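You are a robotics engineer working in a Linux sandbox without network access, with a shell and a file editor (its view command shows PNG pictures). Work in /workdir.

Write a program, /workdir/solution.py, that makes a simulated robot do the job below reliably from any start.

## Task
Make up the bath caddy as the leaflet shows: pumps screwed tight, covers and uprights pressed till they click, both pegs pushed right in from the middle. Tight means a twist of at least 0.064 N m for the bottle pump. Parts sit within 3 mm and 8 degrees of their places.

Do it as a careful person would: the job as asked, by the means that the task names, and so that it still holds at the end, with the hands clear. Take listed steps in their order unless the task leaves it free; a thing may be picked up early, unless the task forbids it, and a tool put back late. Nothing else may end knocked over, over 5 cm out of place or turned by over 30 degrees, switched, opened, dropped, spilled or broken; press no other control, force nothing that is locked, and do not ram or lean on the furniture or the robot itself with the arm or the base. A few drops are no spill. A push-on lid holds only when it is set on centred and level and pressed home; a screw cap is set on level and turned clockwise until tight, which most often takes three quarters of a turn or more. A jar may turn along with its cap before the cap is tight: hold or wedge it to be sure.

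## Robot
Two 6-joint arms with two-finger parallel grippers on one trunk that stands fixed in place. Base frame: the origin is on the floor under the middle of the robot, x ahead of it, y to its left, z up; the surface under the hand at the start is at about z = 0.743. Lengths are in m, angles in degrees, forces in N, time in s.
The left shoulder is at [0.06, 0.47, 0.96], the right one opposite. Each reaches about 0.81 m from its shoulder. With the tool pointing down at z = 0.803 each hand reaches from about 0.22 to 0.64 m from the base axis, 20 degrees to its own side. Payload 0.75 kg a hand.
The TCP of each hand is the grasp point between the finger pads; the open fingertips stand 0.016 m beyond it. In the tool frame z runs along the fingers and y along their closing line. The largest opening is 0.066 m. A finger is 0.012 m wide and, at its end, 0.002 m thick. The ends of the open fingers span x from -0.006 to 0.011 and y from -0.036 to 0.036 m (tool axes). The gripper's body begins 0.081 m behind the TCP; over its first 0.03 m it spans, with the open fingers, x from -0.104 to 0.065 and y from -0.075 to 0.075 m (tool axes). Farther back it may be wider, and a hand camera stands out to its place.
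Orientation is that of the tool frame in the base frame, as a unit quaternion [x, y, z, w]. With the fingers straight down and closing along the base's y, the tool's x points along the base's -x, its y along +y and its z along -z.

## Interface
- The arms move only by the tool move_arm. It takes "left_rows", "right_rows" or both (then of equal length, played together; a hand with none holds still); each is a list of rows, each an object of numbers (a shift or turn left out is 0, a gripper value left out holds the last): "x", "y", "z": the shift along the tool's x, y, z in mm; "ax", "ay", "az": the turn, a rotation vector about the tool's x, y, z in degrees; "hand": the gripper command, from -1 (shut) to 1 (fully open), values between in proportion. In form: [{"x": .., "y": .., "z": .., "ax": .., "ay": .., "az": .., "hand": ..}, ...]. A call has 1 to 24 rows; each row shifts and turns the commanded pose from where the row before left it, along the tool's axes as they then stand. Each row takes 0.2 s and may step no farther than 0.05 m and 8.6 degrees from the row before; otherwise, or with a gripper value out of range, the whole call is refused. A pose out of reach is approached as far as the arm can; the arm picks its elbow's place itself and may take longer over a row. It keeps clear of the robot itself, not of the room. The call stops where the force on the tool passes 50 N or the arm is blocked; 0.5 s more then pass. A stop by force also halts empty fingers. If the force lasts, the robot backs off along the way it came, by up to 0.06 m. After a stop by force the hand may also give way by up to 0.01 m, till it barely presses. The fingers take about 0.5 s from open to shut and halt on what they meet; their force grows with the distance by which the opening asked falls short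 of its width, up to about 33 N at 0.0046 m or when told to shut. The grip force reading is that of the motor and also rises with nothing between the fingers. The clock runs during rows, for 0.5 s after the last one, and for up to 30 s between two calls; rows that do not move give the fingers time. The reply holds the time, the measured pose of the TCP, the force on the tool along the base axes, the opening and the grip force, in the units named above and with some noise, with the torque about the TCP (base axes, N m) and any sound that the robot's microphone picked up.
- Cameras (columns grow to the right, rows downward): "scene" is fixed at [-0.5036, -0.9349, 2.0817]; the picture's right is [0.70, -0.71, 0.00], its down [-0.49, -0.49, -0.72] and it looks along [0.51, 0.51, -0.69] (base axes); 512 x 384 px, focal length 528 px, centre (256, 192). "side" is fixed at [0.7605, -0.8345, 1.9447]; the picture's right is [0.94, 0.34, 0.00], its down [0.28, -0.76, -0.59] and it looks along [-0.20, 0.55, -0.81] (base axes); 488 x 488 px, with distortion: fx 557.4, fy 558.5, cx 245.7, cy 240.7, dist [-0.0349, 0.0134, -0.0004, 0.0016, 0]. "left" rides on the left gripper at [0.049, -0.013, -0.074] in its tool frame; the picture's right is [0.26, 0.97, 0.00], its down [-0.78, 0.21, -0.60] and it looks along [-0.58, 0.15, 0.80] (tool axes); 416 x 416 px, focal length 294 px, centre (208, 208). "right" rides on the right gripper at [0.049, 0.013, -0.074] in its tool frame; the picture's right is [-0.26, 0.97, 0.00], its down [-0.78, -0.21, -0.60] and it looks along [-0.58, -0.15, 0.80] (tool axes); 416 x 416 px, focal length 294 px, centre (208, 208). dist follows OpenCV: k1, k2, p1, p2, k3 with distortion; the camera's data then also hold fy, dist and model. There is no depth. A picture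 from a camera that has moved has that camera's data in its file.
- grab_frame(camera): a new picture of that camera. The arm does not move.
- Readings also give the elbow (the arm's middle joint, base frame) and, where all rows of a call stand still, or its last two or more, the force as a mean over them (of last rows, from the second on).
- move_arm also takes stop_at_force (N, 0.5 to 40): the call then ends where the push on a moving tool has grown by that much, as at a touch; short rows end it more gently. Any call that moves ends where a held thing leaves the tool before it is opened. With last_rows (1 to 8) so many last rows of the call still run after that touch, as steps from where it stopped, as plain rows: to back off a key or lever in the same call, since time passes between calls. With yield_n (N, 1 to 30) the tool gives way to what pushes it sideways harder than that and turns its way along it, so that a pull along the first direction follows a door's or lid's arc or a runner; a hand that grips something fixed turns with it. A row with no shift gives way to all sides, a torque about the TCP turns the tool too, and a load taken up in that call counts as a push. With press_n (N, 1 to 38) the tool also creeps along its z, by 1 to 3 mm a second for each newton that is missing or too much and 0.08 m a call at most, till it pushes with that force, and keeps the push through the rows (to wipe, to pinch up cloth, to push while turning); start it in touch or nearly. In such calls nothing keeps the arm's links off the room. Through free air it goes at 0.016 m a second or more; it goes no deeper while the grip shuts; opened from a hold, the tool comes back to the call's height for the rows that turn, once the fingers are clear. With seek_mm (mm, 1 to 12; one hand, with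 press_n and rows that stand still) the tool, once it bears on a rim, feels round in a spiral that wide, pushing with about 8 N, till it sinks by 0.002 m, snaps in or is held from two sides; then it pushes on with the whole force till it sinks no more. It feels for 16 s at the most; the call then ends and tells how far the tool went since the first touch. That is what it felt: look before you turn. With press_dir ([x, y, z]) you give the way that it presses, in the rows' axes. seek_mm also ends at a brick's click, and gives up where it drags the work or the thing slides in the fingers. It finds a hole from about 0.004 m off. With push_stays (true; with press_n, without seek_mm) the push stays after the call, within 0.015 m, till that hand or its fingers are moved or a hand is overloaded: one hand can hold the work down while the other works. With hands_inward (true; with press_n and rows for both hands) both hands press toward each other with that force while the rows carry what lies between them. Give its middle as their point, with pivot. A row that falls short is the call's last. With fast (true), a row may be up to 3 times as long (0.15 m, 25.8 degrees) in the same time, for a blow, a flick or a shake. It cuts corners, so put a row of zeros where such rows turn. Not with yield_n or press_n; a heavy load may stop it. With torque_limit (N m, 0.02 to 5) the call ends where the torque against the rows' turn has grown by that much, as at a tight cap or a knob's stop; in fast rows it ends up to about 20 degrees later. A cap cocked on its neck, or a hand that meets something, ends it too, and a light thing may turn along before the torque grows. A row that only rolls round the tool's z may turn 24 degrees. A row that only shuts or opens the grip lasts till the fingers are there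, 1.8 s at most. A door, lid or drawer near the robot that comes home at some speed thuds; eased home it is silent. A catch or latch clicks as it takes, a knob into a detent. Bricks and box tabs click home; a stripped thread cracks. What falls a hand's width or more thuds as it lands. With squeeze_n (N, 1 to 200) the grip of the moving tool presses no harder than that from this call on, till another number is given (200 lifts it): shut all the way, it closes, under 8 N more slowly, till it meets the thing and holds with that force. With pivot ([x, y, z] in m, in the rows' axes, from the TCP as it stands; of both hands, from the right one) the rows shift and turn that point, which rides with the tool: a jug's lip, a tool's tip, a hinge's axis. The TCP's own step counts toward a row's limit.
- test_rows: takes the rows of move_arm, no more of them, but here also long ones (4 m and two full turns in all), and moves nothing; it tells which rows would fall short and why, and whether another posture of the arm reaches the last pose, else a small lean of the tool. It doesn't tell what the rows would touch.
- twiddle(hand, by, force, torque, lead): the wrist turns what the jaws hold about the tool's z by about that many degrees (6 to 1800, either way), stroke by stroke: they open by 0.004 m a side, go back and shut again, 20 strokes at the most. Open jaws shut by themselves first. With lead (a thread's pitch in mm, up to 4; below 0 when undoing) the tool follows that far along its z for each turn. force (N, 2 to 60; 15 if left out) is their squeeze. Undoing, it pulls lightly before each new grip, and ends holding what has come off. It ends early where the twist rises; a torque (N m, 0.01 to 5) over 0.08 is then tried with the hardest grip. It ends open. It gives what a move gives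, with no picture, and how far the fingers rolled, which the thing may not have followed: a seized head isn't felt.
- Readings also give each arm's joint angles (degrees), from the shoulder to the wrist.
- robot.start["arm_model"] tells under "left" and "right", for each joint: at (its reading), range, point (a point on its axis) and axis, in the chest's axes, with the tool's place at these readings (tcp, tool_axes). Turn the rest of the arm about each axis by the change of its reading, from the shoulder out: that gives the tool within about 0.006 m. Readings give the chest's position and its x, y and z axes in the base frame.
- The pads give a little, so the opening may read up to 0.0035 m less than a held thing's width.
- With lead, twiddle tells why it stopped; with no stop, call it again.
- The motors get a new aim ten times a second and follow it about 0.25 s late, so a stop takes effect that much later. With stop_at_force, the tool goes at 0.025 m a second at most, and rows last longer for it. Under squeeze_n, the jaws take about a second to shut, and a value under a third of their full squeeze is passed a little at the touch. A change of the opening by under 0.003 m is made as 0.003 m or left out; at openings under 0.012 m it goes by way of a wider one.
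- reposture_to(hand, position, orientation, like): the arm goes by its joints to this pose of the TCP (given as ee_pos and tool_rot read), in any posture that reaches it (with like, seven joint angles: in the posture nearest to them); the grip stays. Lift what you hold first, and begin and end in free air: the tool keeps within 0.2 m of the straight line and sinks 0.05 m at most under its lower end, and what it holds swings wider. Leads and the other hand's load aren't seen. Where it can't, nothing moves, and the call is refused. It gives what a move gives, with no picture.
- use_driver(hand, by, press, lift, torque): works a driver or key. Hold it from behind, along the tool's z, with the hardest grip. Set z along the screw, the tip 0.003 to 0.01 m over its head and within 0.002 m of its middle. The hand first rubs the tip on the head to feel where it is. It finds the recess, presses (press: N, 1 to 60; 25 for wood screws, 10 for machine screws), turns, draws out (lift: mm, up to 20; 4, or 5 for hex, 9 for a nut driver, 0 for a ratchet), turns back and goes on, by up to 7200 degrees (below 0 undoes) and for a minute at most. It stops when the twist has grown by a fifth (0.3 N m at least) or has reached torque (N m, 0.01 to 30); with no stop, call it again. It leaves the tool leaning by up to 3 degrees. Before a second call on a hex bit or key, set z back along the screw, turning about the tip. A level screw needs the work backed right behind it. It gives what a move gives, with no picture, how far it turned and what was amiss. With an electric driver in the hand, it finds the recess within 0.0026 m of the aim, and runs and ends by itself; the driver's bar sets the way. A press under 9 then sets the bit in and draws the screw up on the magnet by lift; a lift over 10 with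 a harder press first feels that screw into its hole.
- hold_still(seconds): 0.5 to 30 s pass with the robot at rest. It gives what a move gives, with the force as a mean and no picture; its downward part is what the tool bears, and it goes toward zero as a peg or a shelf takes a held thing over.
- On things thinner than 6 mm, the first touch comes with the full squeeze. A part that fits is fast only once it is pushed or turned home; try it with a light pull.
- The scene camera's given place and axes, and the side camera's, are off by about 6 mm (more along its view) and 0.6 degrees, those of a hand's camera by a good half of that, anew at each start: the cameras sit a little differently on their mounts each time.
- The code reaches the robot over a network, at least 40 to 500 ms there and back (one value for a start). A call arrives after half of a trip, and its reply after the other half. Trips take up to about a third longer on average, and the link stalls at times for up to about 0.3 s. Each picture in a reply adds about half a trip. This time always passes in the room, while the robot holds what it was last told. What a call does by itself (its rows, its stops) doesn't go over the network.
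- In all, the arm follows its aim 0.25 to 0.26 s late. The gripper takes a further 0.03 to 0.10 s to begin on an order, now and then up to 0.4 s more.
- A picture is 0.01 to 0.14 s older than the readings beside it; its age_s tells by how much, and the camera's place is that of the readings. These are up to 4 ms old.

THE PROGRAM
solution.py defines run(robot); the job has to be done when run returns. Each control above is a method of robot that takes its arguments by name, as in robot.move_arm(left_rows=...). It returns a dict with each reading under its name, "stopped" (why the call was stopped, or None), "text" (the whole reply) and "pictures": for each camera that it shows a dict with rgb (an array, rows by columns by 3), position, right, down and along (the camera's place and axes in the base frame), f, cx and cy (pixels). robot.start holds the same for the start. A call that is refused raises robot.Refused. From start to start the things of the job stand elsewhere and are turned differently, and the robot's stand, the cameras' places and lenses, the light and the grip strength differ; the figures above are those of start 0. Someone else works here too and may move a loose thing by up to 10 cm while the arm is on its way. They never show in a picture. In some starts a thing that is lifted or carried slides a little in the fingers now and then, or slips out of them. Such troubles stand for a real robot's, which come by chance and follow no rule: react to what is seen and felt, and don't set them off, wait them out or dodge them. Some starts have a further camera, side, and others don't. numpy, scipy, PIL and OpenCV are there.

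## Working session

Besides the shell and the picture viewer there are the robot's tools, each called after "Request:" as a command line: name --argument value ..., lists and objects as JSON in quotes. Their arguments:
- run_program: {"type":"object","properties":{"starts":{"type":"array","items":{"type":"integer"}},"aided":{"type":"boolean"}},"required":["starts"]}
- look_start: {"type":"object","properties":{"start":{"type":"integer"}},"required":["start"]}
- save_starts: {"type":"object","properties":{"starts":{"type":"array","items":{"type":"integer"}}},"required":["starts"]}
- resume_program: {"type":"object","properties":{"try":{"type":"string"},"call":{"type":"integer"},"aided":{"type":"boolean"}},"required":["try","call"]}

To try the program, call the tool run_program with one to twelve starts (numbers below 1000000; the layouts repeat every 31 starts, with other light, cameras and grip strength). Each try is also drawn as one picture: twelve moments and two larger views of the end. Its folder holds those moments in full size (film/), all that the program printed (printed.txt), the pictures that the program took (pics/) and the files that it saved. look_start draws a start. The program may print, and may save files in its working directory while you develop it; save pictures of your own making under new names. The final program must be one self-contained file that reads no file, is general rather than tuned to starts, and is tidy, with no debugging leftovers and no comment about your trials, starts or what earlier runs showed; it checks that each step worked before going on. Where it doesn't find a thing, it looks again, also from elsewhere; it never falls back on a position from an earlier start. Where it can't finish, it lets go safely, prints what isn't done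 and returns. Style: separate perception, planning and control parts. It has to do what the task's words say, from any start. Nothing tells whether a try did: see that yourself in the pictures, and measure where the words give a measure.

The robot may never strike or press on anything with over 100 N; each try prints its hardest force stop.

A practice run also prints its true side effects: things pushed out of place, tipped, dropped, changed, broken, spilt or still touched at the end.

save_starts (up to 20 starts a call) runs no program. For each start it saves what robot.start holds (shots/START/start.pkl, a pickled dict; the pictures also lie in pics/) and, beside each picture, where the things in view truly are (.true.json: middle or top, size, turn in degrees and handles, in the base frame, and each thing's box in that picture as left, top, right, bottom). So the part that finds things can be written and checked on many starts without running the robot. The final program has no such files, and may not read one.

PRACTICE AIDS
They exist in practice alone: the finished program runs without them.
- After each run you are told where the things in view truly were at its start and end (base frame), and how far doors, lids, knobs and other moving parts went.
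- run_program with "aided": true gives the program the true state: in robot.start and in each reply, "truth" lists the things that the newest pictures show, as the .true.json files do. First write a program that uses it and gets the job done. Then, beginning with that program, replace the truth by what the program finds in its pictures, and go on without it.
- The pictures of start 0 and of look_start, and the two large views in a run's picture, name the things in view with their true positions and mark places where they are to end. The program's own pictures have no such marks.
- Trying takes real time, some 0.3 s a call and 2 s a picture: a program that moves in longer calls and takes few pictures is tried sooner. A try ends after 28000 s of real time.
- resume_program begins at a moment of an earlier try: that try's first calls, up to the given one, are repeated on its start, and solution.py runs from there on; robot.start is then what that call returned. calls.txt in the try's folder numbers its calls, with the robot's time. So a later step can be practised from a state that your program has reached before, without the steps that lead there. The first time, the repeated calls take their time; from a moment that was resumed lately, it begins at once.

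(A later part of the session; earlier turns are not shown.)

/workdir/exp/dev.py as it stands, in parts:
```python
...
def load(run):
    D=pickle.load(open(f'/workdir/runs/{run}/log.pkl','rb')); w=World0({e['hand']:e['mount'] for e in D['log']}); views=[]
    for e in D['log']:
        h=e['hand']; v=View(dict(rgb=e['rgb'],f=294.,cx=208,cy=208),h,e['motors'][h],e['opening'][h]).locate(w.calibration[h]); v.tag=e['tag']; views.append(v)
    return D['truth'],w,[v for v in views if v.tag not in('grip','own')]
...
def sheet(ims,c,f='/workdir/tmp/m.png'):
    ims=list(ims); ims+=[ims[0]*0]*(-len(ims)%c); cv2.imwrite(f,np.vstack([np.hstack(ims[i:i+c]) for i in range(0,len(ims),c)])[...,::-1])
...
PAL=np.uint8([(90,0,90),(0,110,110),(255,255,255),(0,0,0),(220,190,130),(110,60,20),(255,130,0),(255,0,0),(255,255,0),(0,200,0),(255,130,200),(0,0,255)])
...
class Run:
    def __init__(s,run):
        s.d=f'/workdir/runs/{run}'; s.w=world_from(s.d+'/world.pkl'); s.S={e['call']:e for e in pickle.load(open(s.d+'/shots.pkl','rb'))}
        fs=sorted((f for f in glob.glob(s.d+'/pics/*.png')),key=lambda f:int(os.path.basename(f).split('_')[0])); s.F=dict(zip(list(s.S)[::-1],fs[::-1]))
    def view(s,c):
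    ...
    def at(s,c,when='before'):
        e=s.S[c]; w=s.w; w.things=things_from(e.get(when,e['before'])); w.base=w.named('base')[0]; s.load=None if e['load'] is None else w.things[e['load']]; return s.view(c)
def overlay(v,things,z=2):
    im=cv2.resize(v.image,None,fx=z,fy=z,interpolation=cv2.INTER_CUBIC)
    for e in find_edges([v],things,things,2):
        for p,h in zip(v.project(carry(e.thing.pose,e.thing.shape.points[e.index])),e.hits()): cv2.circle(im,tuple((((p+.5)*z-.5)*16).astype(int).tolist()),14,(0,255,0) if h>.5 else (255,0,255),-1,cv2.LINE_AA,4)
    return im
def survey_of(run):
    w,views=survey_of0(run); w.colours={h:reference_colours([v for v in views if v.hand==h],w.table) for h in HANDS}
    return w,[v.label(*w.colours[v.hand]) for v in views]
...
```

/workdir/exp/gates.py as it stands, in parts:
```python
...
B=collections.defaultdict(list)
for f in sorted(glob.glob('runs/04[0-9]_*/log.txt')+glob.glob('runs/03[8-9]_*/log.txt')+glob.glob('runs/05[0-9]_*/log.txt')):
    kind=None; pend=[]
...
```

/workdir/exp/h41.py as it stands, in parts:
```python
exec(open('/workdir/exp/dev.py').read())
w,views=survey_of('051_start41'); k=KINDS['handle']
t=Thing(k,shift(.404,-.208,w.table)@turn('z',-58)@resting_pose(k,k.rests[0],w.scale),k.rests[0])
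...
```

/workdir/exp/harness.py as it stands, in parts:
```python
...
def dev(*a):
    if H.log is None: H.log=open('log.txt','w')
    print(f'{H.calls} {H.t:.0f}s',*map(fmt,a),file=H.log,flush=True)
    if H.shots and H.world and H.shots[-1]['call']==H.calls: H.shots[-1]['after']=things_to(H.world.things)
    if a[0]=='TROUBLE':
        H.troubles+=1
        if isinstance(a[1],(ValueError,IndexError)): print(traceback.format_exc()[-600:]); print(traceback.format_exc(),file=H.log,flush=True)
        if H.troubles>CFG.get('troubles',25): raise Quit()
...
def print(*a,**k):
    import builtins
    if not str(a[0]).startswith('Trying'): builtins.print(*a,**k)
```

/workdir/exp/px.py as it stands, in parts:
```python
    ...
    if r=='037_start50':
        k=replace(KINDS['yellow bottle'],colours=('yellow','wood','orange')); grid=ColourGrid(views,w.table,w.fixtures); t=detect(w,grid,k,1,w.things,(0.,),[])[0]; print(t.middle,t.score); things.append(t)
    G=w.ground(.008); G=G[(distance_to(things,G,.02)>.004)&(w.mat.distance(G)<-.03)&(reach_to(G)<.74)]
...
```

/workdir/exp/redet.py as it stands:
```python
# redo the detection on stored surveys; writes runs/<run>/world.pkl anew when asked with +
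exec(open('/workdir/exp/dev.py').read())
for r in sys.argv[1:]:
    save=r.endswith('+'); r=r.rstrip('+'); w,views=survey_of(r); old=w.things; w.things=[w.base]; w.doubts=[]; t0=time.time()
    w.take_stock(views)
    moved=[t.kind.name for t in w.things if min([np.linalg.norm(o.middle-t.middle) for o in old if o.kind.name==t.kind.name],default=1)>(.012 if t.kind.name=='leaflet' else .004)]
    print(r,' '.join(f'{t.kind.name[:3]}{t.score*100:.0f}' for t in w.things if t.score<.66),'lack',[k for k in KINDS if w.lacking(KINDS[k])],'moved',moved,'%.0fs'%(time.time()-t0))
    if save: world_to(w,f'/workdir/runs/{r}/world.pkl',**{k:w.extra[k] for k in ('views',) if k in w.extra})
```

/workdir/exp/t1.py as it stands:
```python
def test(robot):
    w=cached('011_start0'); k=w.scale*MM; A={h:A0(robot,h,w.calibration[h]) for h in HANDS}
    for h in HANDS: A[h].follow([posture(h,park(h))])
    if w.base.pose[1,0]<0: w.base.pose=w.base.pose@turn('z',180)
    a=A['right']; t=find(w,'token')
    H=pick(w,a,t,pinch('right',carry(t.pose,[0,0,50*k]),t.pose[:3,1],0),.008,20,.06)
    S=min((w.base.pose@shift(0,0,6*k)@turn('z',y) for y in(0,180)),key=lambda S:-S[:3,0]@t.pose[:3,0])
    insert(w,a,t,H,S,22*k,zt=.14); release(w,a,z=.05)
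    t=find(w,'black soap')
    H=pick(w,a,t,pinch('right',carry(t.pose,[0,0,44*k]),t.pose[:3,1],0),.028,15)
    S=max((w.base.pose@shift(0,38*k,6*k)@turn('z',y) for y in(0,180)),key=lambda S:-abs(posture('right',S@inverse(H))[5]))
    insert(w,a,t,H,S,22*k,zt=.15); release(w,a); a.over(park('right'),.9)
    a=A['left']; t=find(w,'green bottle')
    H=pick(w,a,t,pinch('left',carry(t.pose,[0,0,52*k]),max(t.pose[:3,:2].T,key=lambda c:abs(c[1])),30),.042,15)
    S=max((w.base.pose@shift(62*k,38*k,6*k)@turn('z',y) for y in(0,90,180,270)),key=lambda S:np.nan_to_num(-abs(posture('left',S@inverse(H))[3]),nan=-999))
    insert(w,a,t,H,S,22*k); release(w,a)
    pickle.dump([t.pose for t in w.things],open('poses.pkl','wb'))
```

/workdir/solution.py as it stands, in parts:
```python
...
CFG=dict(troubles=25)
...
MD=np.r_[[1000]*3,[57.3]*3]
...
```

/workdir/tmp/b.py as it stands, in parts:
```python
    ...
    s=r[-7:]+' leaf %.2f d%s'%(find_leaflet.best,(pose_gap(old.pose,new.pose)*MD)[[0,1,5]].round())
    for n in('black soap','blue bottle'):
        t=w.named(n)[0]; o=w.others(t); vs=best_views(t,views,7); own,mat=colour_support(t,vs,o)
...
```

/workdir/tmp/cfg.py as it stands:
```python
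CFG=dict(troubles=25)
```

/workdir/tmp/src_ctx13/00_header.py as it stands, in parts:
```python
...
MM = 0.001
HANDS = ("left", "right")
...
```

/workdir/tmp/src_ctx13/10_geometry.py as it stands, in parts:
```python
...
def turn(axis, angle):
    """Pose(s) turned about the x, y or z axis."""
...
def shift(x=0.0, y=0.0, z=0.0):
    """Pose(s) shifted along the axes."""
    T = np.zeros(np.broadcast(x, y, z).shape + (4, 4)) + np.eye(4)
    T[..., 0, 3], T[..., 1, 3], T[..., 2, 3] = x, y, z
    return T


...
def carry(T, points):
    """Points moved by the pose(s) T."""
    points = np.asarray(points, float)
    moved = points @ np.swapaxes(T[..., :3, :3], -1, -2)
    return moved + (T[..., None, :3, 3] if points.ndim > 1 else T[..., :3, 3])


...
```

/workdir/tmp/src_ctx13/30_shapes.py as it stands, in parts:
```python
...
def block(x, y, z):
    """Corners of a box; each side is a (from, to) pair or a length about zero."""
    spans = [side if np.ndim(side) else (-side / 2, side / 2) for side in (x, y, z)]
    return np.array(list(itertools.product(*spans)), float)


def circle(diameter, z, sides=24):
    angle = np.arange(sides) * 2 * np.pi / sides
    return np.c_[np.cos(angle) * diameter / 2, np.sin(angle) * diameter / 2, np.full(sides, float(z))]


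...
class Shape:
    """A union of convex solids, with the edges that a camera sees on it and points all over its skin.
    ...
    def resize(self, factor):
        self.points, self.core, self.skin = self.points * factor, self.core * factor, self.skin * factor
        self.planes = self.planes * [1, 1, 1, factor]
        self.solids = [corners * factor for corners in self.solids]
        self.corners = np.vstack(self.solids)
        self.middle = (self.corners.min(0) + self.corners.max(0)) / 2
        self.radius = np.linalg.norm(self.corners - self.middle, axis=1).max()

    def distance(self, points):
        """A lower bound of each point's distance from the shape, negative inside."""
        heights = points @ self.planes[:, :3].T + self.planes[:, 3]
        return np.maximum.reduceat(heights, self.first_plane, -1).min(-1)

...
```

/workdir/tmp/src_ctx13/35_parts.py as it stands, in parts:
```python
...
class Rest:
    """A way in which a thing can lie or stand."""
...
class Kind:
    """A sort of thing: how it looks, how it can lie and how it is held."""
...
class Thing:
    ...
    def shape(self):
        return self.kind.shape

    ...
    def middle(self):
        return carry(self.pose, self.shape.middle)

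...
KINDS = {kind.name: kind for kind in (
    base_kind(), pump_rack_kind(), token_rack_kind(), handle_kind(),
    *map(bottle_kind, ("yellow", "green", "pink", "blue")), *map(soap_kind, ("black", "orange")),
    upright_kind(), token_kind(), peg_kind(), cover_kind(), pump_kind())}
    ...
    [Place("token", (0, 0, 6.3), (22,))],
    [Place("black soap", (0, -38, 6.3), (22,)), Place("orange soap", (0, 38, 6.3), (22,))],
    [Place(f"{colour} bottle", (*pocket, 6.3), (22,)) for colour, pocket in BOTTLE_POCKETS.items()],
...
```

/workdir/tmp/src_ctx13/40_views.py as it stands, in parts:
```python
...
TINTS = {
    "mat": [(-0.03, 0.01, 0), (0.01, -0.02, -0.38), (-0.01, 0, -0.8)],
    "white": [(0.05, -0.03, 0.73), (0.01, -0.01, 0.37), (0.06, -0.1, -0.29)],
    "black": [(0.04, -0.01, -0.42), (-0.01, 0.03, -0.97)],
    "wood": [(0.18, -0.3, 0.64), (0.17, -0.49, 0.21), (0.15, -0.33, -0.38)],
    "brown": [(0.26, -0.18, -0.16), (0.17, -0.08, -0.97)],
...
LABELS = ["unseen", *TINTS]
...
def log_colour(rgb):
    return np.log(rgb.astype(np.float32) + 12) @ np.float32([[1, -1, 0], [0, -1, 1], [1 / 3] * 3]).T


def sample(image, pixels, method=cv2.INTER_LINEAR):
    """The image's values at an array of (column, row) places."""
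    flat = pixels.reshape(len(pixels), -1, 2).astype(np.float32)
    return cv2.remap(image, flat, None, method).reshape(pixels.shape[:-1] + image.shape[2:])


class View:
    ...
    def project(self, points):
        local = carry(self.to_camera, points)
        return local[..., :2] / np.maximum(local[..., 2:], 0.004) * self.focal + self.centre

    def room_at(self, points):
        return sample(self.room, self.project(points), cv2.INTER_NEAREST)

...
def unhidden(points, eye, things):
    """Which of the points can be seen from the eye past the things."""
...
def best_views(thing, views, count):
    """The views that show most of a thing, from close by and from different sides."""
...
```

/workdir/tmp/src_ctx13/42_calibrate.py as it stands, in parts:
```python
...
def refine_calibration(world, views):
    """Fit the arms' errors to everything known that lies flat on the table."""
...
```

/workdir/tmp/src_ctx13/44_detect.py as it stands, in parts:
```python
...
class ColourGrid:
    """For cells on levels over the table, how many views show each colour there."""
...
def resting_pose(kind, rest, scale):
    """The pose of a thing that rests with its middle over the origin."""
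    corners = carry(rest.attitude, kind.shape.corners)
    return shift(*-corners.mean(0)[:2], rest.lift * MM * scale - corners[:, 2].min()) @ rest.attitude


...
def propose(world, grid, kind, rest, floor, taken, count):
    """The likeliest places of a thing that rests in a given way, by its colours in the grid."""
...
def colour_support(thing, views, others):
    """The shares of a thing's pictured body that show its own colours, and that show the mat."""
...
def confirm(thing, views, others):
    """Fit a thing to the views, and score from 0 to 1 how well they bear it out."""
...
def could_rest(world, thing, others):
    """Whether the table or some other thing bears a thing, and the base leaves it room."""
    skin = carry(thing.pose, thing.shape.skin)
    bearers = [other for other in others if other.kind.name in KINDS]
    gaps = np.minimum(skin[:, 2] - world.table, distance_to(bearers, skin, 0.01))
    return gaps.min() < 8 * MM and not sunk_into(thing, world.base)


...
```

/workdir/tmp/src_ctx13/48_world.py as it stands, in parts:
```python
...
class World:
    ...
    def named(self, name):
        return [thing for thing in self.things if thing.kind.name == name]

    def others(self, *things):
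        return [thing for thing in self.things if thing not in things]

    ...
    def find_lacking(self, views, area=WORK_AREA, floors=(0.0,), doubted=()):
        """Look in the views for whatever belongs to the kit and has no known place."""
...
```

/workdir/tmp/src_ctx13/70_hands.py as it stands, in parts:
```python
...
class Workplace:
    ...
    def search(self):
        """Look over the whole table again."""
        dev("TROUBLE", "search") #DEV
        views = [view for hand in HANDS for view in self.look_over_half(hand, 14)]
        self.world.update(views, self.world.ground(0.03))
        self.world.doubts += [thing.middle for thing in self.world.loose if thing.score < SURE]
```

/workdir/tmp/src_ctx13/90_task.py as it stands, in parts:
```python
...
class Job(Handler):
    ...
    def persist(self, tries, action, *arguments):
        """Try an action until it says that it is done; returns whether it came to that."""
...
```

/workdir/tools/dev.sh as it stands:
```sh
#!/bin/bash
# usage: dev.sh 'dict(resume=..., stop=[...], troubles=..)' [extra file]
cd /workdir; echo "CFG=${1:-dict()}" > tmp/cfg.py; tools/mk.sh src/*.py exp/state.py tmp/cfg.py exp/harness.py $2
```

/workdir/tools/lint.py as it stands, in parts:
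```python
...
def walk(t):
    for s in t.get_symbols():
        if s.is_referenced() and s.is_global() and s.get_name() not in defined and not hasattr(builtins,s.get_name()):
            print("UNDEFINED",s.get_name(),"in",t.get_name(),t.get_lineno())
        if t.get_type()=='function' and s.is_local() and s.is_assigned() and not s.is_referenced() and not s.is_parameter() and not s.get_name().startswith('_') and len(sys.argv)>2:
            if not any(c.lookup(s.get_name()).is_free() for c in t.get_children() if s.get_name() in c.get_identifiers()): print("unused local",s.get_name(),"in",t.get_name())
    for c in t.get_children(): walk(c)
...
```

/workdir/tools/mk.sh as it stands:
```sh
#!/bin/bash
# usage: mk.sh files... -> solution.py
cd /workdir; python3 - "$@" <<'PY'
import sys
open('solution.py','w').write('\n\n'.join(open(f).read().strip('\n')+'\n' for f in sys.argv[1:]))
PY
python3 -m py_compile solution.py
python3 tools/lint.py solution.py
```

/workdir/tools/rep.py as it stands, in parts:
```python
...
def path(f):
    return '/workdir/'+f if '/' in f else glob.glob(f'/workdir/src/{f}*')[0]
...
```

View /workdir/tmp/m.png

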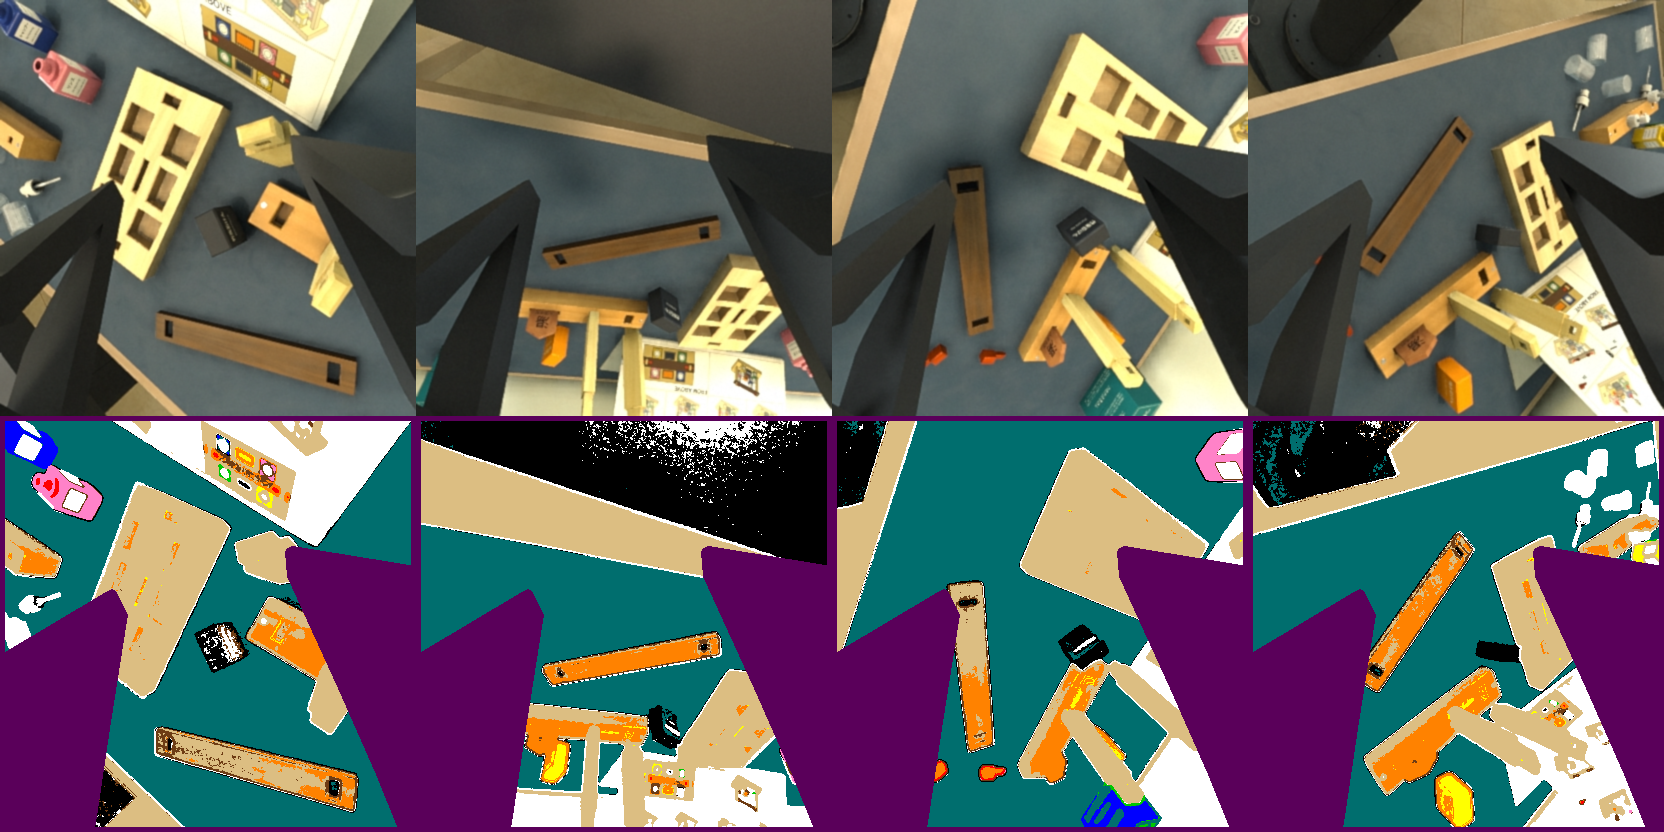

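```bash
cd /workdir && export OMP_NUM_THREADS=1 && cat > exp/tints.py <<'E'
exec(open('/workdir/exp/dev.py').read())
seen={}
for d in sorted(glob.glob('/workdir/runs/*_start*')):
    if os.path.exists(d+'/shots.pkl') and os.path.exists(d+'/world.pkl') and 'survey' in open(d+'/log.txt').readline() and len(glob.glob(d+'/pics/*.png'))>40: seen[d.split('start')[1]]=os.path.basename(d)
runs=list(seen.values())[int(sys.argv[1])::2]; out=[]
for r in runs:
    try: w,views=survey_of(r)
    except Exception as e: print(r,'skip',repr(e)[:60]); continue
    if r=='051_start41':
        k=KINDS['handle']; t=Thing(k,shift(.404,-.208,w.table)@turn('z',-58)@resting_pose(k,k.rests[0],w.scale),k.rests[0]); confirm(t,views,w.things); w.things.append(t)
    for t in w.things:
        if t.kind.name=='leaflet': continue
        core=carry(t.pose,t.shape.core); o=w.others(t)
        for h in HANDS:
            C=[];L=[]
            for v in best_views(t,[v for v in views if v.hand==h],6):
                m=(v.room_at(core)>0)&unhidden(core,v.eye,o); p=v.project(core)
                C.append(sample(v.image,p)[m]); L.append(sample(v.labels,p,cv2.INTER_NEAREST)[m])
            if C and sum(map(len,C))>30: out.append(dict(run=r,kind=t.kind.name,hand=h,rgb=np.vstack(C),lab=np.concatenate(L),mat=w.colours[h][0],grey=w.colours[h][1],score=t.score))
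pickle.dump(out,open(f'/workdir/tmp/tints{sys.argv[1]}.pkl','wb')); print(len(runs),len(out))
E
(timeout 560 python exp/tints.py 0 & timeout 560 python exp/tints.py 1; wait) 2>&1 | tail; grep -n "Kind(" -A1 src/35_parts.py | cut -c1-170
```

```text
027_start0 skip ValueError('need at least one array to concatenate')
030_start14 skip ValueError('need at least one array to concatenate')
039_start3 skip ValueError('need at least one array to concatenate')
045_start141 skip ValueError('need at least one array to concatenate')
38 1554
031_start15 skip ValueError('need at least one array to concatenate')
035_start19 skip ValueError('need at least one array to concatenate')
38 1635
69:    return Thing(Kind(name, Shape(solids, pitch=500), (), 360, ()), pose)
70-
--
82:    return Kind("base", shape, ("wood",), 360, (Rest(period=180),), (Pinch((0, 0, 19), "y", 46.3, sunk=True),))
83-
--
88:    return Kind("pump rack", shape, RACK_COLOURS, 180, (Rest(period=180),))
89-
--
94:    return Kind("token rack", shape, RACK_COLOURS, 360, (Rest(),))
95-
--
101:    return Kind("token", shape, ("orange", "yellow", "brown", "red", "wood"), 180, rests, pinches)
102-
--
109:    return Kind(f"{colour} soap", shape, LOOKS.get(colour, (colour,)), 180, rests, pinches, 18)
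110-
--
117:    return Kind(f"{colour} bottle", shape, LOOKS.get(colour, (colour,)), 90, rests, pinches, 18)
118-
--
126:    return Kind("pump", shape, ("white",), 0, rests, pinches, 18)
127-
--
133:    return Kind("cover", Shape([drum(38.6, 0, 50.4)]), ("white",), 0, rests, pinches, 7)
134-
--
143:    return Kind("upright", shape, ("wood",), 180, rests, pinches)
144-
--
149:    return Kind("handle", Shape([block(260, 38, (0, 11.8))], slots, 5), ("brown",), 180, (Rest(period=180),), pinches)
150-
--
157:    return Kind("peg", shape, ("red", "pink"), 360, rests, pinches)
158-
```

```bash
cd /workdir && export OMP_NUM_THREADS=1 && grep -n "^LOOKS\|^RACK_COLOURS" -A2 src/35_parts.py; cat > exp/tints2.py <<'E'
exec(open('/workdir/exp/dev.py').read())
D=sum((pickle.load(open(f'/workdir/tmp/tints{i}.pkl','rb')) for i in (0,1)),[])
for k,kind in KINDS.items():
    E=[e for e in D if e['kind']==k and len(e['lab'])>100]
    if not E: continue
    S=np.array([np.bincount(e['lab'],minlength=len(LABELS))/len(e['lab']) for e in E]); own=S[:,[LABELS.index(c) for c in kind.colours]].sum(1)
    print(f'{k:14}',len(E),'own pct 0,2,5,25,50',np.percentile(own,[0,2,5,25,50]),'| p98 other:',' '.join(f'{l}{np.percentile(S[:,i],98)*100:.0f}' for i,l in enumerate(LABELS) if l not in kind.colours and np.percentile(S[:,i],98)>.15),'| worst',' '.join(E[i]['run'].split('start')[1]+E[i]['hand'][0] for i in np.argsort(own)[:4]))
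im=np.full((900,1100,3),235,np.uint8); P=lambda c:(int(350+c[0]*700),int(250-c[1]*330))
col={'base':(200,170,110),'handle':(90,40,0),'orange soap':(255,130,0),'peg':(255,0,0),'yellow bottle':(200,200,0),'green bottle':(0,160,0),'pink bottle':(255,120,200),'blue bottle':(0,0,255),'black soap':(0,0,0),'pump':(130,130,130),'cover':(0,200,255),'token':(160,0,160),'token rack':(120,140,60),'upright':(60,160,160)}
for e in D:
    if e['kind'] in col and len(e['lab'])>100:
        c=log_colour(e['rgb'])-e['grey']
        if 'bottle' in e['kind'] or e['kind']=='peg': s=np.linalg.norm(c[:,:2],axis=1); c=c[s>=np.median(s)]
        cv2.circle(im,P(np.median(c,0)),3,col[e['kind']],-1)
        if e['run']=='051_start41' and e['hand']=='right': cv2.circle(im,P(np.median(c,0)),9,col[e['kind']],2)
for n,ts in TINTS.items():
    for c in ts: cv2.drawMarker(im,P(c),(0,0,0),cv2.MARKER_CROSS,14,2); cv2.putText(im,n,np.add(P(c),(6,-6)).tolist(),0,.5,(0,0,0),1,cv2.LINE_AA)
sheet([im],1)
E
python exp/tints2.py
```

```text
72:RACK_COLOURS = ("wood", "brown", "orange", "yellow")
73:LOOKS = {"yellow": ("yellow", "wood", "orange"), "orange": ("orange", "yellow")}     # what a colour may pass for
74-
75-
base           140 own pct 0,2,5,25,50 [0.58 0.71 0.74 0.93 0.97] | p98 other: brown27 | worst 62l 62r 59l 60r
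pump rack      140 own pct 0,2,5,25,50 [0.74 0.96 0.97 0.99 0.99] | p98 other:  | worst 62l 34r 161l 95r
token rack     140 own pct 0,2,5,25,50 [0.69 0.96 0.98 0.99 1.  ] | p98 other:  | worst 62l 17r 37r 37l
handle         140 own pct 0,2,5,25,50 [0.12 0.66 0.82 0.94 0.95] | p98 other: wood27 | worst 41r 54l 56l 11r
yellow bottle  127 own pct 0,2,5,25,50 [0.65 0.67 0.69 0.73 0.76] | p98 other: white32 | worst 62r 130r 37r 67r
green bottle   134 own pct 0,2,5,25,50 [0.46 0.53 0.56 0.62 0.68] | p98 other: white44 | worst 59r 56r 34r 24r
pink bottle    135 own pct 0,2,5,25,50 [0.38 0.54 0.59 0.66 0.71] | p98 other: white36 | worst 29r 41r 72r 5r
blue bottle    139 own pct 0,2,5,25,50 [0.31 0.45 0.46 0.54 0.63] | p98 other: white43 | worst 22r 23r 67r 48r
black soap     136 own pct 0,2,5,25,50 [0.69 0.72 0.75 0.9  0.95] | p98 other: mat21 | worst 44l 24l 21l 4l
orange soap    138 own pct 0,2,5,25,50 [0.45 0.79 0.91 0.97 0.98] | p98 other: wood17 | worst 52l 52r 9r 30l
upright        277 own pct 0,2,5,25,50 [0.25 0.9  0.93 0.98 0.99] | p98 other:  | worst 50l 53l 62l 30l
token          125 own pct 0,2,5,25,50 [0.63 0.9  0.95 1.   1.  ] | p98 other:  | worst 62l 95l 56l 47l
peg            270 own pct 0,2,5,25,50 [0.15 0.75 0.87 0.98 1.  ] | p98 other:  | worst 41r 111r 41r 111r
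cover          549 own pct 0,2,5,25,50 [0.37 0.71 0.76 0.96 0.99] | p98 other: mat29 | worst 25r 110r 25l 65l
pump           518 own pct 0,2,5,25,50 [0.49 0.64 0.74 0.88 0.94] | p98 other: black29 | worst 38r 53r 130r 161r
```

View /workdir/tmp/m.png

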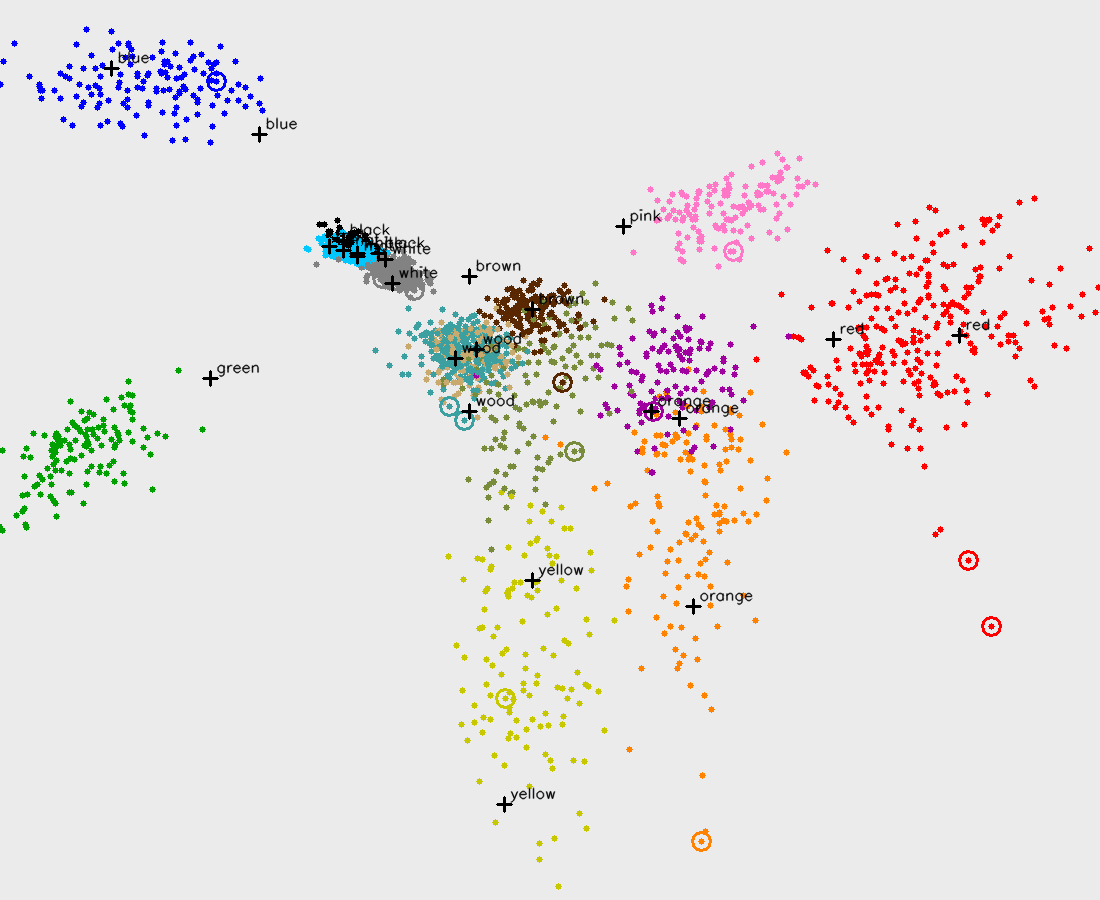

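```bash
cd /workdir && export OMP_NUM_THREADS=1 && tools/ed <<'E'
rep('35_', '''    return Kind("handle", Shape([block(260, 38, (0, 11.8))], slots, 5), ("brown",), 180, (Rest(period=180),), pinches)
''','''    shape = Shape([block(260, 38, (0, 11.8))], slots, 5)
    return Kind("handle", shape, ("brown", "wood", "orange"), 180, (Rest(period=180),), pinches)
''')
rep('40_', '''"red": [(0.69, -0.27, -0.08), (0.87, -0.26, -0.65)],''','''"red": [(0.69, -0.27, -0.08), (0.87, -0.26, -0.65), (0.9, -0.95, -0.35)],''')
rep('90_', '''    def carry_out(self, move, place=None):''','''    def find_kit(self):
        """One search for what has not been found so far; True if there is no such thing."""
        if not any(map(self.world.lacking, KINDS.values())):
            return True
        self.search()
        return False

    def carry_out(self, move, place=None):''',
'''        if len(self.world.caddy) == 1:
''','''        if len(self.world.caddy) == 1:
            self.persist(1, self.find_kit)
''')
E
(timeout 560 python exp/redet.py 051_start41 044_start111 050_start62 050_start63 051_start43 051_start47 047_start56 046_start52 046_start35 > tmp/r1.txt 2>&1 &  timeout 560 python exp/redet.py 051_start93 051_start44 051_start51 050_start67 050_start71 050_start73 047_start70 047_start91 046_start38 > tmp/r2.txt 2>&1; wait); cat tmp/r1.txt tmp/r2.txt | cut -c1-200; for s in 93 43 47 51; do echo == $s; grep TROUBLE runs/051_start$s/log.txt | cut -c1-120; done
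```

```text
051_start41 lea0 lack [] moved ['handle'] 24s
044_start111 lea0 lack [] moved [] 26s
050_start62 lea0 blu58 bla61 lack [] moved ['upright'] 27s
050_start63 lea0 blu61 cov59 lack [] moved [] 27s
051_start43 lea0 blu65 lack [] moved [] 27s
051_start47 lea0 tok41 lack [] moved [] 30s
047_start56 lea0 tok36 lack ['yellow bottle'] moved [] 28s
046_start52 lea0 lack [] moved [] 31s
046_start35 lea0 lack [] moved [] 24s
051_start93 lea0 blu63 lack ['yellow bottle'] moved [] 28s
051_start44 lea0 gre62 blu53 bla61 cov58 lack [] moved [] 29s
051_start51 lea0 lack [] moved [] 26s
050_start67 lea0 gre65 blu63 lack [] moved [] 25s
050_start71 lea0 cov65 lack [] moved [] 27s
050_start73 lea0 blu64 cov65 lack [] moved [] 27s
047_start70 lea0 blu50 cov55 lack [] moved [] 32s
047_start91 lea0 lack [] moved [] 29s
046_start38 lea0 cov51 lack [] moved [] 29s
== 93
117 282s TROUBLE things have moved at the base
340 807s TROUBLE search
685 1721s TROUBLE things have moved at the pump
== 43
704 1662s TROUBLE the back left cover does not sit right
== 47
221 492s TROUBLE the orange soap has slipped out of the fingers
293 648s TROUBLE things have moved at the pink bottle
303 668s TROUBLE the pink bottle has slipped out of the fingers
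497 1110s TROUBLE things have moved at the pump
682 1601s TROUBLE things have moved at the pump
835 1978s TROUBLE the cover is upside down
890 2101s TROUBLE the right arm has no clear way
1121 2615s TROUBLE things have moved at the upright
1131 2635s TROUBLE the upright is askew in the fingers
1238 2874s TROUBLE the hand does not get there
1312 3037s TROUBLE things have moved at the peg
== 51
208 448s TROUBLE the orange soap has slipped out of the fingers
763 1816s TROUBLE things have moved at the pump
```

```bash
cd /workdir && grep -n "does not get there" src/*.py; tools/lg 051_start47 1215 1250 | cut -c1-170 | tail -22; echo; tools/lg 051_start47 812 895 | cut -c1-150 | head -44
```

```text
src/54_grasps.py:288:        raise Trouble("the hand does not get there")
1219 caddy 0.69 484 [0.4 -0 -0.1 -0.4 -0.6 0.1]
1219 host [-0 -0.1 -0]
1219 host [0.2 -0.4 0]
1219 watch 0.86 [-1.3 0.2 -0.4 0.2 0.7 0.3] foot [1.2 0.2 0.4 -0.2 0.7 -0.3]
1221 over [-0.3 -0.2 0.4 -0 0 -0.1]
1222 gate 30.9 [-0.4 -0 20.9 -0.1 0.1 0.3]
1223 bottom [-0.2 0.7 0.4 -0 0.1 0.2]
1228 caddy 0.64 110 [-0.2 0.7 -0.1 0 0.4 -0.1]
1228 host [0 0 0]
1228 host [0.1 -0.3 0]
1228 inspect 0.86 [0.4 0.3] [-0.3 0.2 -0.1]
1228 ===== left peg cpu 212 real 3980
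1228 MOVE peg right 48 final cost 0.68 2.39 at [396.1 -267.4 747.1] tilt 0.00 q [32 31 108 -0 41 141]
1230 sight peg 0.93 [0.3 0.4]
1233 down [0.8 0 0.4 -0 0 0.1] op 38.4 38.4
1234 shut [0.8 0.1 0.3 -0 0 0.1] op 13.4 14.4
1235 lift [0.2 0.5 18.9 -0.1 0.1 0.1]
1238 load 0.82 [-0.2 -0.1 0.8 0 -1.2 0] op 13.4
1238 TROUBLE the hand does not get there
1241 load 0.86 [-0.2 0 0.2 -0 -0.2 0.1] op 13.4
1242 put [-0.7 -0.2 0.1 -0 -0.1 -0.1]

812 load 0.87 [-0 0 -0 -0 0.1 -0] op 38.4
813 put [0.4 -1 0.2 -0 0 -0.3]
816 MOVE cover left 6 final cost 1.38 2.07 at [571.8 439.6 758.6] tilt 45.0 q [14 56 69 -45 75 124]
819 sight cover 0.82 [2.8 0.3]
822 down [0.9 0.2 -0.2 -0.2 -0.2 -0.2] op 63.3 63.4
823 shut [2.1 0.4 -0.5 -0.2 -0.4 0.1] op 38.1 39.4
824 lift [-0.9 0.3 21.1 0.1 0.4 -0.1]
827 load 0.83 [0.1 -0.1 0.9 0.1 -0.1 0.1] op 38.1
830 load 0.80 [-0.1 -0.1 0.6 0.1 0.3 0.1] op 38.1
830 caddy 0.73 115 [0.9 -1.7 -0.3 0.2 -0 0.5]
830 host [-1 -0.8 -0]
832 over [-0.1 -0.3 -0.9 0.1 0.1 0.2]
833 gate 44.3 [1.4 -4.8 46.6 -1.6 -0.1 0.5]
835 TROUBLE the cover is upside down
839 load 0.71 [0.1 -0 -0.5 0 0.4 0] op 38.1
840 put [2.2 0.8 0.1 -0.1 -0.7 0.2]
860 MOVE cover left 13 via cost 0.07 5.12 at [326.6 142.1 758.6] tilt 0.00 q [-50 34 100 -0 46 -33]
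862 sight cover 0.88 [0.5 0.3]
866 down [-0.4 1.2 -0.5 0.3 0.2 -0] op 63.0 63.4
867 shut [-0.2 0.6 -0.5 0.1 0.2 0] op 38.1 39.4
868 lift [-0.5 0.3 19.2 0.4 0.3 0]
870 load 0.87 [1 -0.1 0.2 -0 -0.4 -0.2] op 38.1
872 load 0.86 [0.1 0 -0.1 0 -0.1 -0] op 38.1
873 put [0.5 1.1 0.3 0.3 -0 0.1]
877 MOVE cover right 8 final cost 0.87 1.98 at [296 138.2 758.6] tilt 30.0 q [74 57 58 -24 41 47]
882 sight cover 0.88 [0.6 0.1]
885 down [-0.4 -0.3 -0.1 0.2 -0 -0.1] op 63.8 63.4
886 shut [0.8 1.7 0.5 0.3 -0.1 -0.2] op 38.1 39.4
887 lift [-0.8 -0.6 23.5 -0.6 0.5 -0.2]
890 load 0.86 [-1.1 0.1 0.8 -0 0.1 -0.1] op 38.1
890 TROUBLE the right arm has no clear way
893 load 0.81 [0 0.2 -0.7 0.1 1.1 0.1] op 38.1
894 put [1.3 -1.2 -1.4 0.1 0.1 -0.4]
```

```bash
cd /workdir && cat > tools/final.sh <<'E'
#!/bin/bash
cd /workdir; rm -rf tmp/fin; mkdir -p tmp/fin
for f in src/*.py; do grep -v '#DEV' $f > tmp/fin/$(basename $f); done
tools/mk.sh tmp/fin/*.py
grep -n -E "dev\(|checkpoint\(|CFG|MD\b|open\(|pickle" solution.py
awk 'length>120{print "long " FNR}' solution.py; wc -l solution.py
python3 - <<'PY'
import ast,re,collections
s=open('/workdir/solution.py').read(); t=ast.parse(s); c=collections.Counter(re.findall(r'\w+',s))
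names=[n.name for n in ast.walk(t) if isinstance(n,(ast.FunctionDef,ast.ClassDef))]+[x.id for n in t.body if isinstance(n,ast.Assign) for g in n.targets for x in ast.walk(g) if isinstance(x,ast.Name)]+[(a.asname or a.name) for n in t.body if isinstance(n,(ast.Import,ast.ImportFrom)) for a in n.names]
print('unused:',[n for n in names if c[n]<2 and not n.startswith('__')])
st={n.attr for n in ast.walk(t) if isinstance(n,ast.Attribute) and isinstance(n.ctx,ast.Store)}; ld={n.attr for n in ast.walk(t) if isinstance(n,ast.Attribute) and isinstance(n.ctx,ast.Load)}
print('attributes never read:',st-ld)
for f in ast.walk(t):
    if isinstance(f,ast.FunctionDef):
        S={n.id for n in ast.walk(f) if isinstance(n,ast.Name) and isinstance(n.ctx,ast.Store)}|{a.arg for a in f.args.args}; L={n.id for n in ast.walk(f) if isinstance(n,ast.Name) and isinstance(n.ctx,ast.Load)}
        if S-L-{'_','self'}: print('unused local',f.name,S-L-{'_','self'})
PY
E
chmod +x tools/final.sh; tools/final.sh; cat src/00_header.py src/10_geometry.py
```

```text
3034 solution.py
unused: []
attributes never read: set()
"""Make up the bath caddy as its leaflet shows, with two arms and the cameras on their hands.

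The file has five parts: geometry and models, perception, planning, control, and the task itself.
Lengths are in metres and angles in degrees, except in the part drawings, which are in millimetres.
"""
import contextlib
import functools
import heapq
import itertools
from collections import Counter, defaultdict
from dataclasses import dataclass, field, replace

import cv2
import numpy as np
from scipy import ndimage
from scipy.spatial import ConvexHull
from scipy.spatial.transform import Rotation

cv2.setNumThreads(1)

MM = 0.001
HANDS = ("left", "right")
SIDE = {"left": 1, "right": -1}
OTHER = {"left": "right", "right": "left"}


class Trouble(Exception):
    """A step did not go as planned."""
# ======================================================================================================
# Geometry
# ======================================================================================================

def unit(v):
    v = np.asarray(v, float)
    return v / np.maximum(np.linalg.norm(v, axis=-1, keepdims=True), 1e-12)


def wrap(angle, period=360.0):
    return (angle + period / 2) % period - period / 2


def turn(axis, angle):
    """Pose(s) turned about the x, y or z axis."""
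    angle = np.radians(angle)
    i = "xyz".index(axis)
    j, k = (i + 1) % 3, (i + 2) % 3
    T = np.zeros(np.shape(angle) + (4, 4))
    T[..., i, i] = T[..., 3, 3] = 1
    T[..., j, j] = T[..., k, k] = np.cos(angle)
    T[..., k, j] = np.sin(angle)
    T[..., j, k] = -np.sin(angle)
    return T


def shift(x=0.0, y=0.0, z=0.0):
    """Pose(s) shifted along the axes."""
    T = np.zeros(np.broadcast(x, y, z).shape + (4, 4)) + np.eye(4)
    T[..., 0, 3], T[..., 1, 3], T[..., 2, 3] = x, y, z
    return T


def inverse(T):
    return np.linalg.inv(T)


def carry(T, points):
    """Points moved by the pose(s) T."""
    points = np.asarray(points, float)
    moved = points @ np.swapaxes(T[..., :3, :3], -1, -2)
    return moved + (T[..., None, :3, 3] if points.ndim > 1 else T[..., :3, 3])


def screw(x):
    """Pose from a shift (m) and a rotation vector (rad)."""
    T = shift(*x[:3])
    T[:3, :3] = Rotation.from_rotvec(x[3:]).as_matrix()
    return T


def unscrew(T):
    return np.r_[T[:3, 3], Rotation.from_matrix(T[:3, :3]).as_rotvec()]


def about(point, T):
    """The motion T carried out about a point instead of the origin."""
    return shift(*point) @ T @ shift(*-np.asarray(point))


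def angle_between(a, b):
    return np.degrees(np.arccos(np.clip(np.sum(unit(a) * unit(b), -1), -1, 1)))


def heading(v):
    return np.degrees(np.arctan2(v[..., 1], v[..., 0]))


def swing(a, b):
    """The least turn that takes direction a to direction b."""
    return screw(np.r_[0, 0, 0, unit(np.cross(a, b)) * np.radians(angle_between(a, b))])


def blend(A, B, shares):
    """Poses on the straight way from A to B."""
    step = unscrew(inverse(A) @ B)
    return np.array([A @ screw(step * share) for share in shares])


def respace(points, marks, wanted):
    """Points at the wanted marks along a polyline whose corners lie at the given marks."""
    return np.stack([np.interp(wanted, marks, column) for column in np.transpose(points)], 1)


UP = np.array([0.0, 0.0, 1.0])
TOOL_DOWN = np.diag([-1.0, 1.0, -1.0, 1.0])
```

```bash
cd /workdir && export OMP_NUM_THREADS=1 && cat > exp/y93.py <<'E'
exec(open('/workdir/exp/dev.py').read())
ims=[]
for r in ('051_start93','047_start56','047_start59'):
    w,views=survey_of(r); k=KINDS['yellow bottle']
    line=[l for l in open(f'/workdir/runs/{r}/log.txt') if 'MOVE yellow' in l][0]; at=np.array(line.split(' at [')[1].split(']')[0].split(),float)*MM
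    best=max((Thing(k,shift(*at[:2],w.table)@turn('z',a)@resting_pose(k,k.rests[0],w.scale),k.rests[0]) for a in range(0,90,15)),key=lambda t:confirm(t,views,w.things))
    print(r,at,'score %.2f'%best.score,np.array(colour_support(best,best_views(best,views,7),w.things)),'leaflet gap',w.named('leaflet')[0].distance(best.corners).min(),'mat',w.mat.distance(best.middle[None]),'rest',could_rest(w,best,w.things))
    known=[x for x in w.things if x.kind.name in('base','leaflet','handle') or 'rack' in x.kind.name]
    g=ColourGrid(views,w.table,known)
    P=sorted([p for rest in k.rests for p in propose(w,g,k,rest,0.0,known,25)],key=lambda p:-p[0])
    print(len(P),[(i,round(float(s),2)) for i,(s,p) in enumerate(P) if np.linalg.norm(p.middle-best.middle)<.015][:5],[(round(float(s),2),(p.middle/MM).round()) for s,p in P[:3]])
    vs=best_views(best,views,2); ims+=[overlay(v,[best],1) for v in vs]+[PAL[v.labels] for v in vs]
sheet([cv2.resize(i,(312,312)) for i in ims],4)
E
python exp/y93.py
```

```text
051_start93 [0.57 0.24 0.79] score 0.75 [0.77 0.  ] leaflet gap 0.05999241293673552 mat [-0.32] rest True
50 [(39, 0.34), (47, 0.29)] [(0.68, array([ 692., -430.,  788.])), (0.66, array([ 700., -441.,  764.])), (0.65, array([ 687., -422.,  764.]))]
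047_start56 [0.29 0.31 0.79] score 0.81 [0.78 0.  ] leaflet gap 0.3856840927051206 mat [-0.03] rest True
50 [(20, 0.39), (38, 0.31), (47, 0.27)] [(0.71, array([ 750., -231.,  761.])), (0.71, array([ 741., -219.,  761.])), (0.6, array([ 742., -218.,  761.]))]
047_start59 [0.68 0.37 0.8 ] score 0.82 [0.76 0.  ] leaflet gap 0.03860842150107005 mat [-0.27] rest True
50 [] [(0.61, array([321.,   4., 768.])), (0.6, array([312.,  10., 768.])), (0.57, array([322.,   3., 792.]))]
```

View /workdir/tmp/m.png

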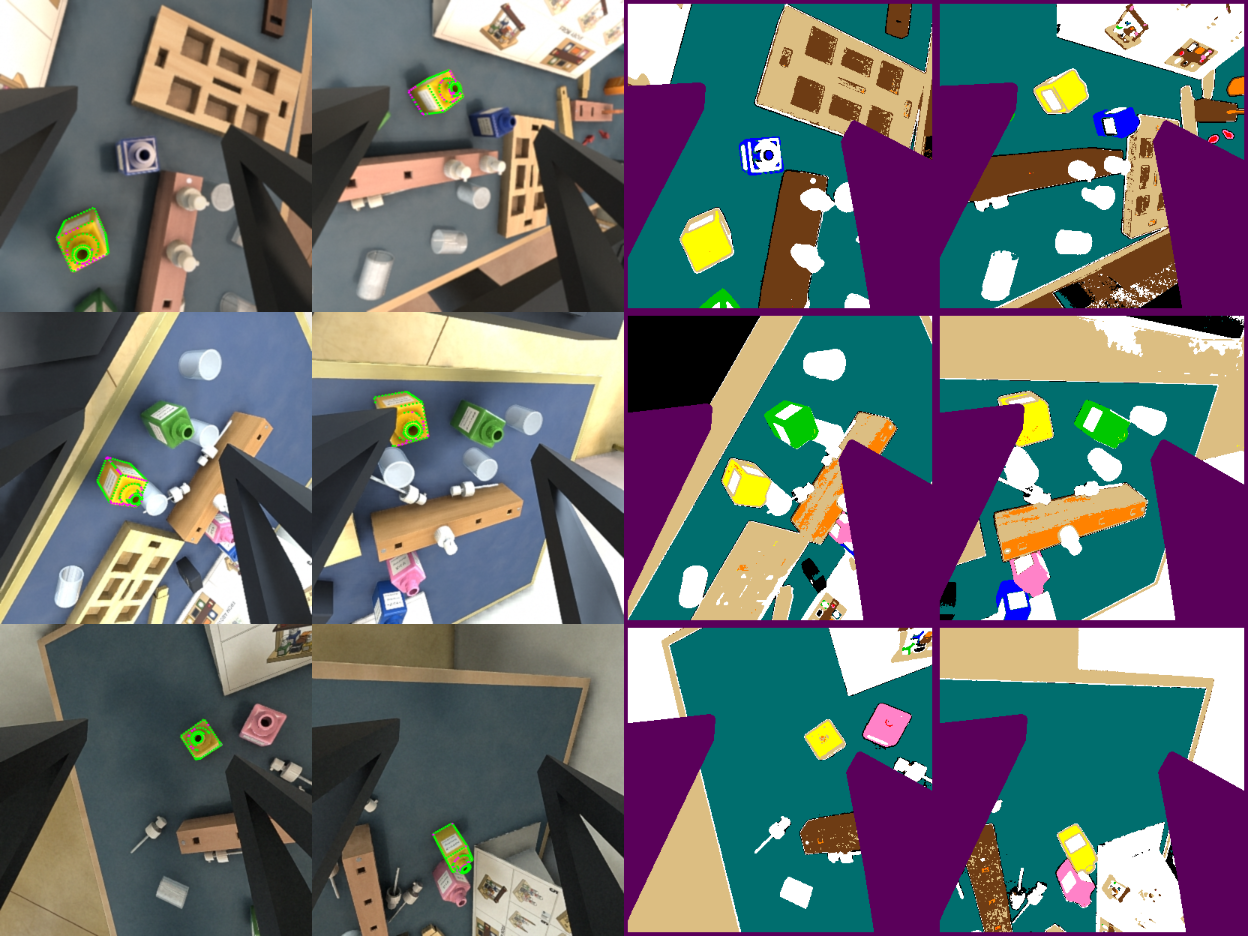

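```bash
cd /workdir && export OMP_NUM_THREADS=1 && tools/ed <<'E'
rep('48_', '''        self.find_lacking(views)
        refine_calibration(self, views)
''','''        self.find_lacking(views)
        refine_calibration(self, views)
        self.find_lacking(views)        # what has been found no longer distracts from the rest
''')
E
(timeout 560 python exp/redet.py 047_start56 047_start59 > tmp/r1.txt 2>&1 &  timeout 560 python exp/redet.py 051_start93 051_start47 > tmp/r2.txt 2>&1; wait); cat tmp/r1.txt tmp/r2.txt | cut -c1-200; tools/dev.sh 'dict(troubles=25)'; grep -h " held " runs/051_*/log.txt | awk '{print $4,$5,$6}' | sort -n | head -5 | tr '\n' ';'
```

```text
047_start56 lea0 tok38 lack [] moved ['yellow bottle'] 29s
047_start59 lea0 bla65 lack [] moved ['yellow bottle'] 32s
051_start93 lea0 blu63 lack [] moved ['yellow bottle'] 30s
051_start47 lea0 tok41 lack [] moved [] 30s
heard: thud |;stopped in row;stopped in row;0.64 0.84 1.14;0.70 0.80 0.90;
```

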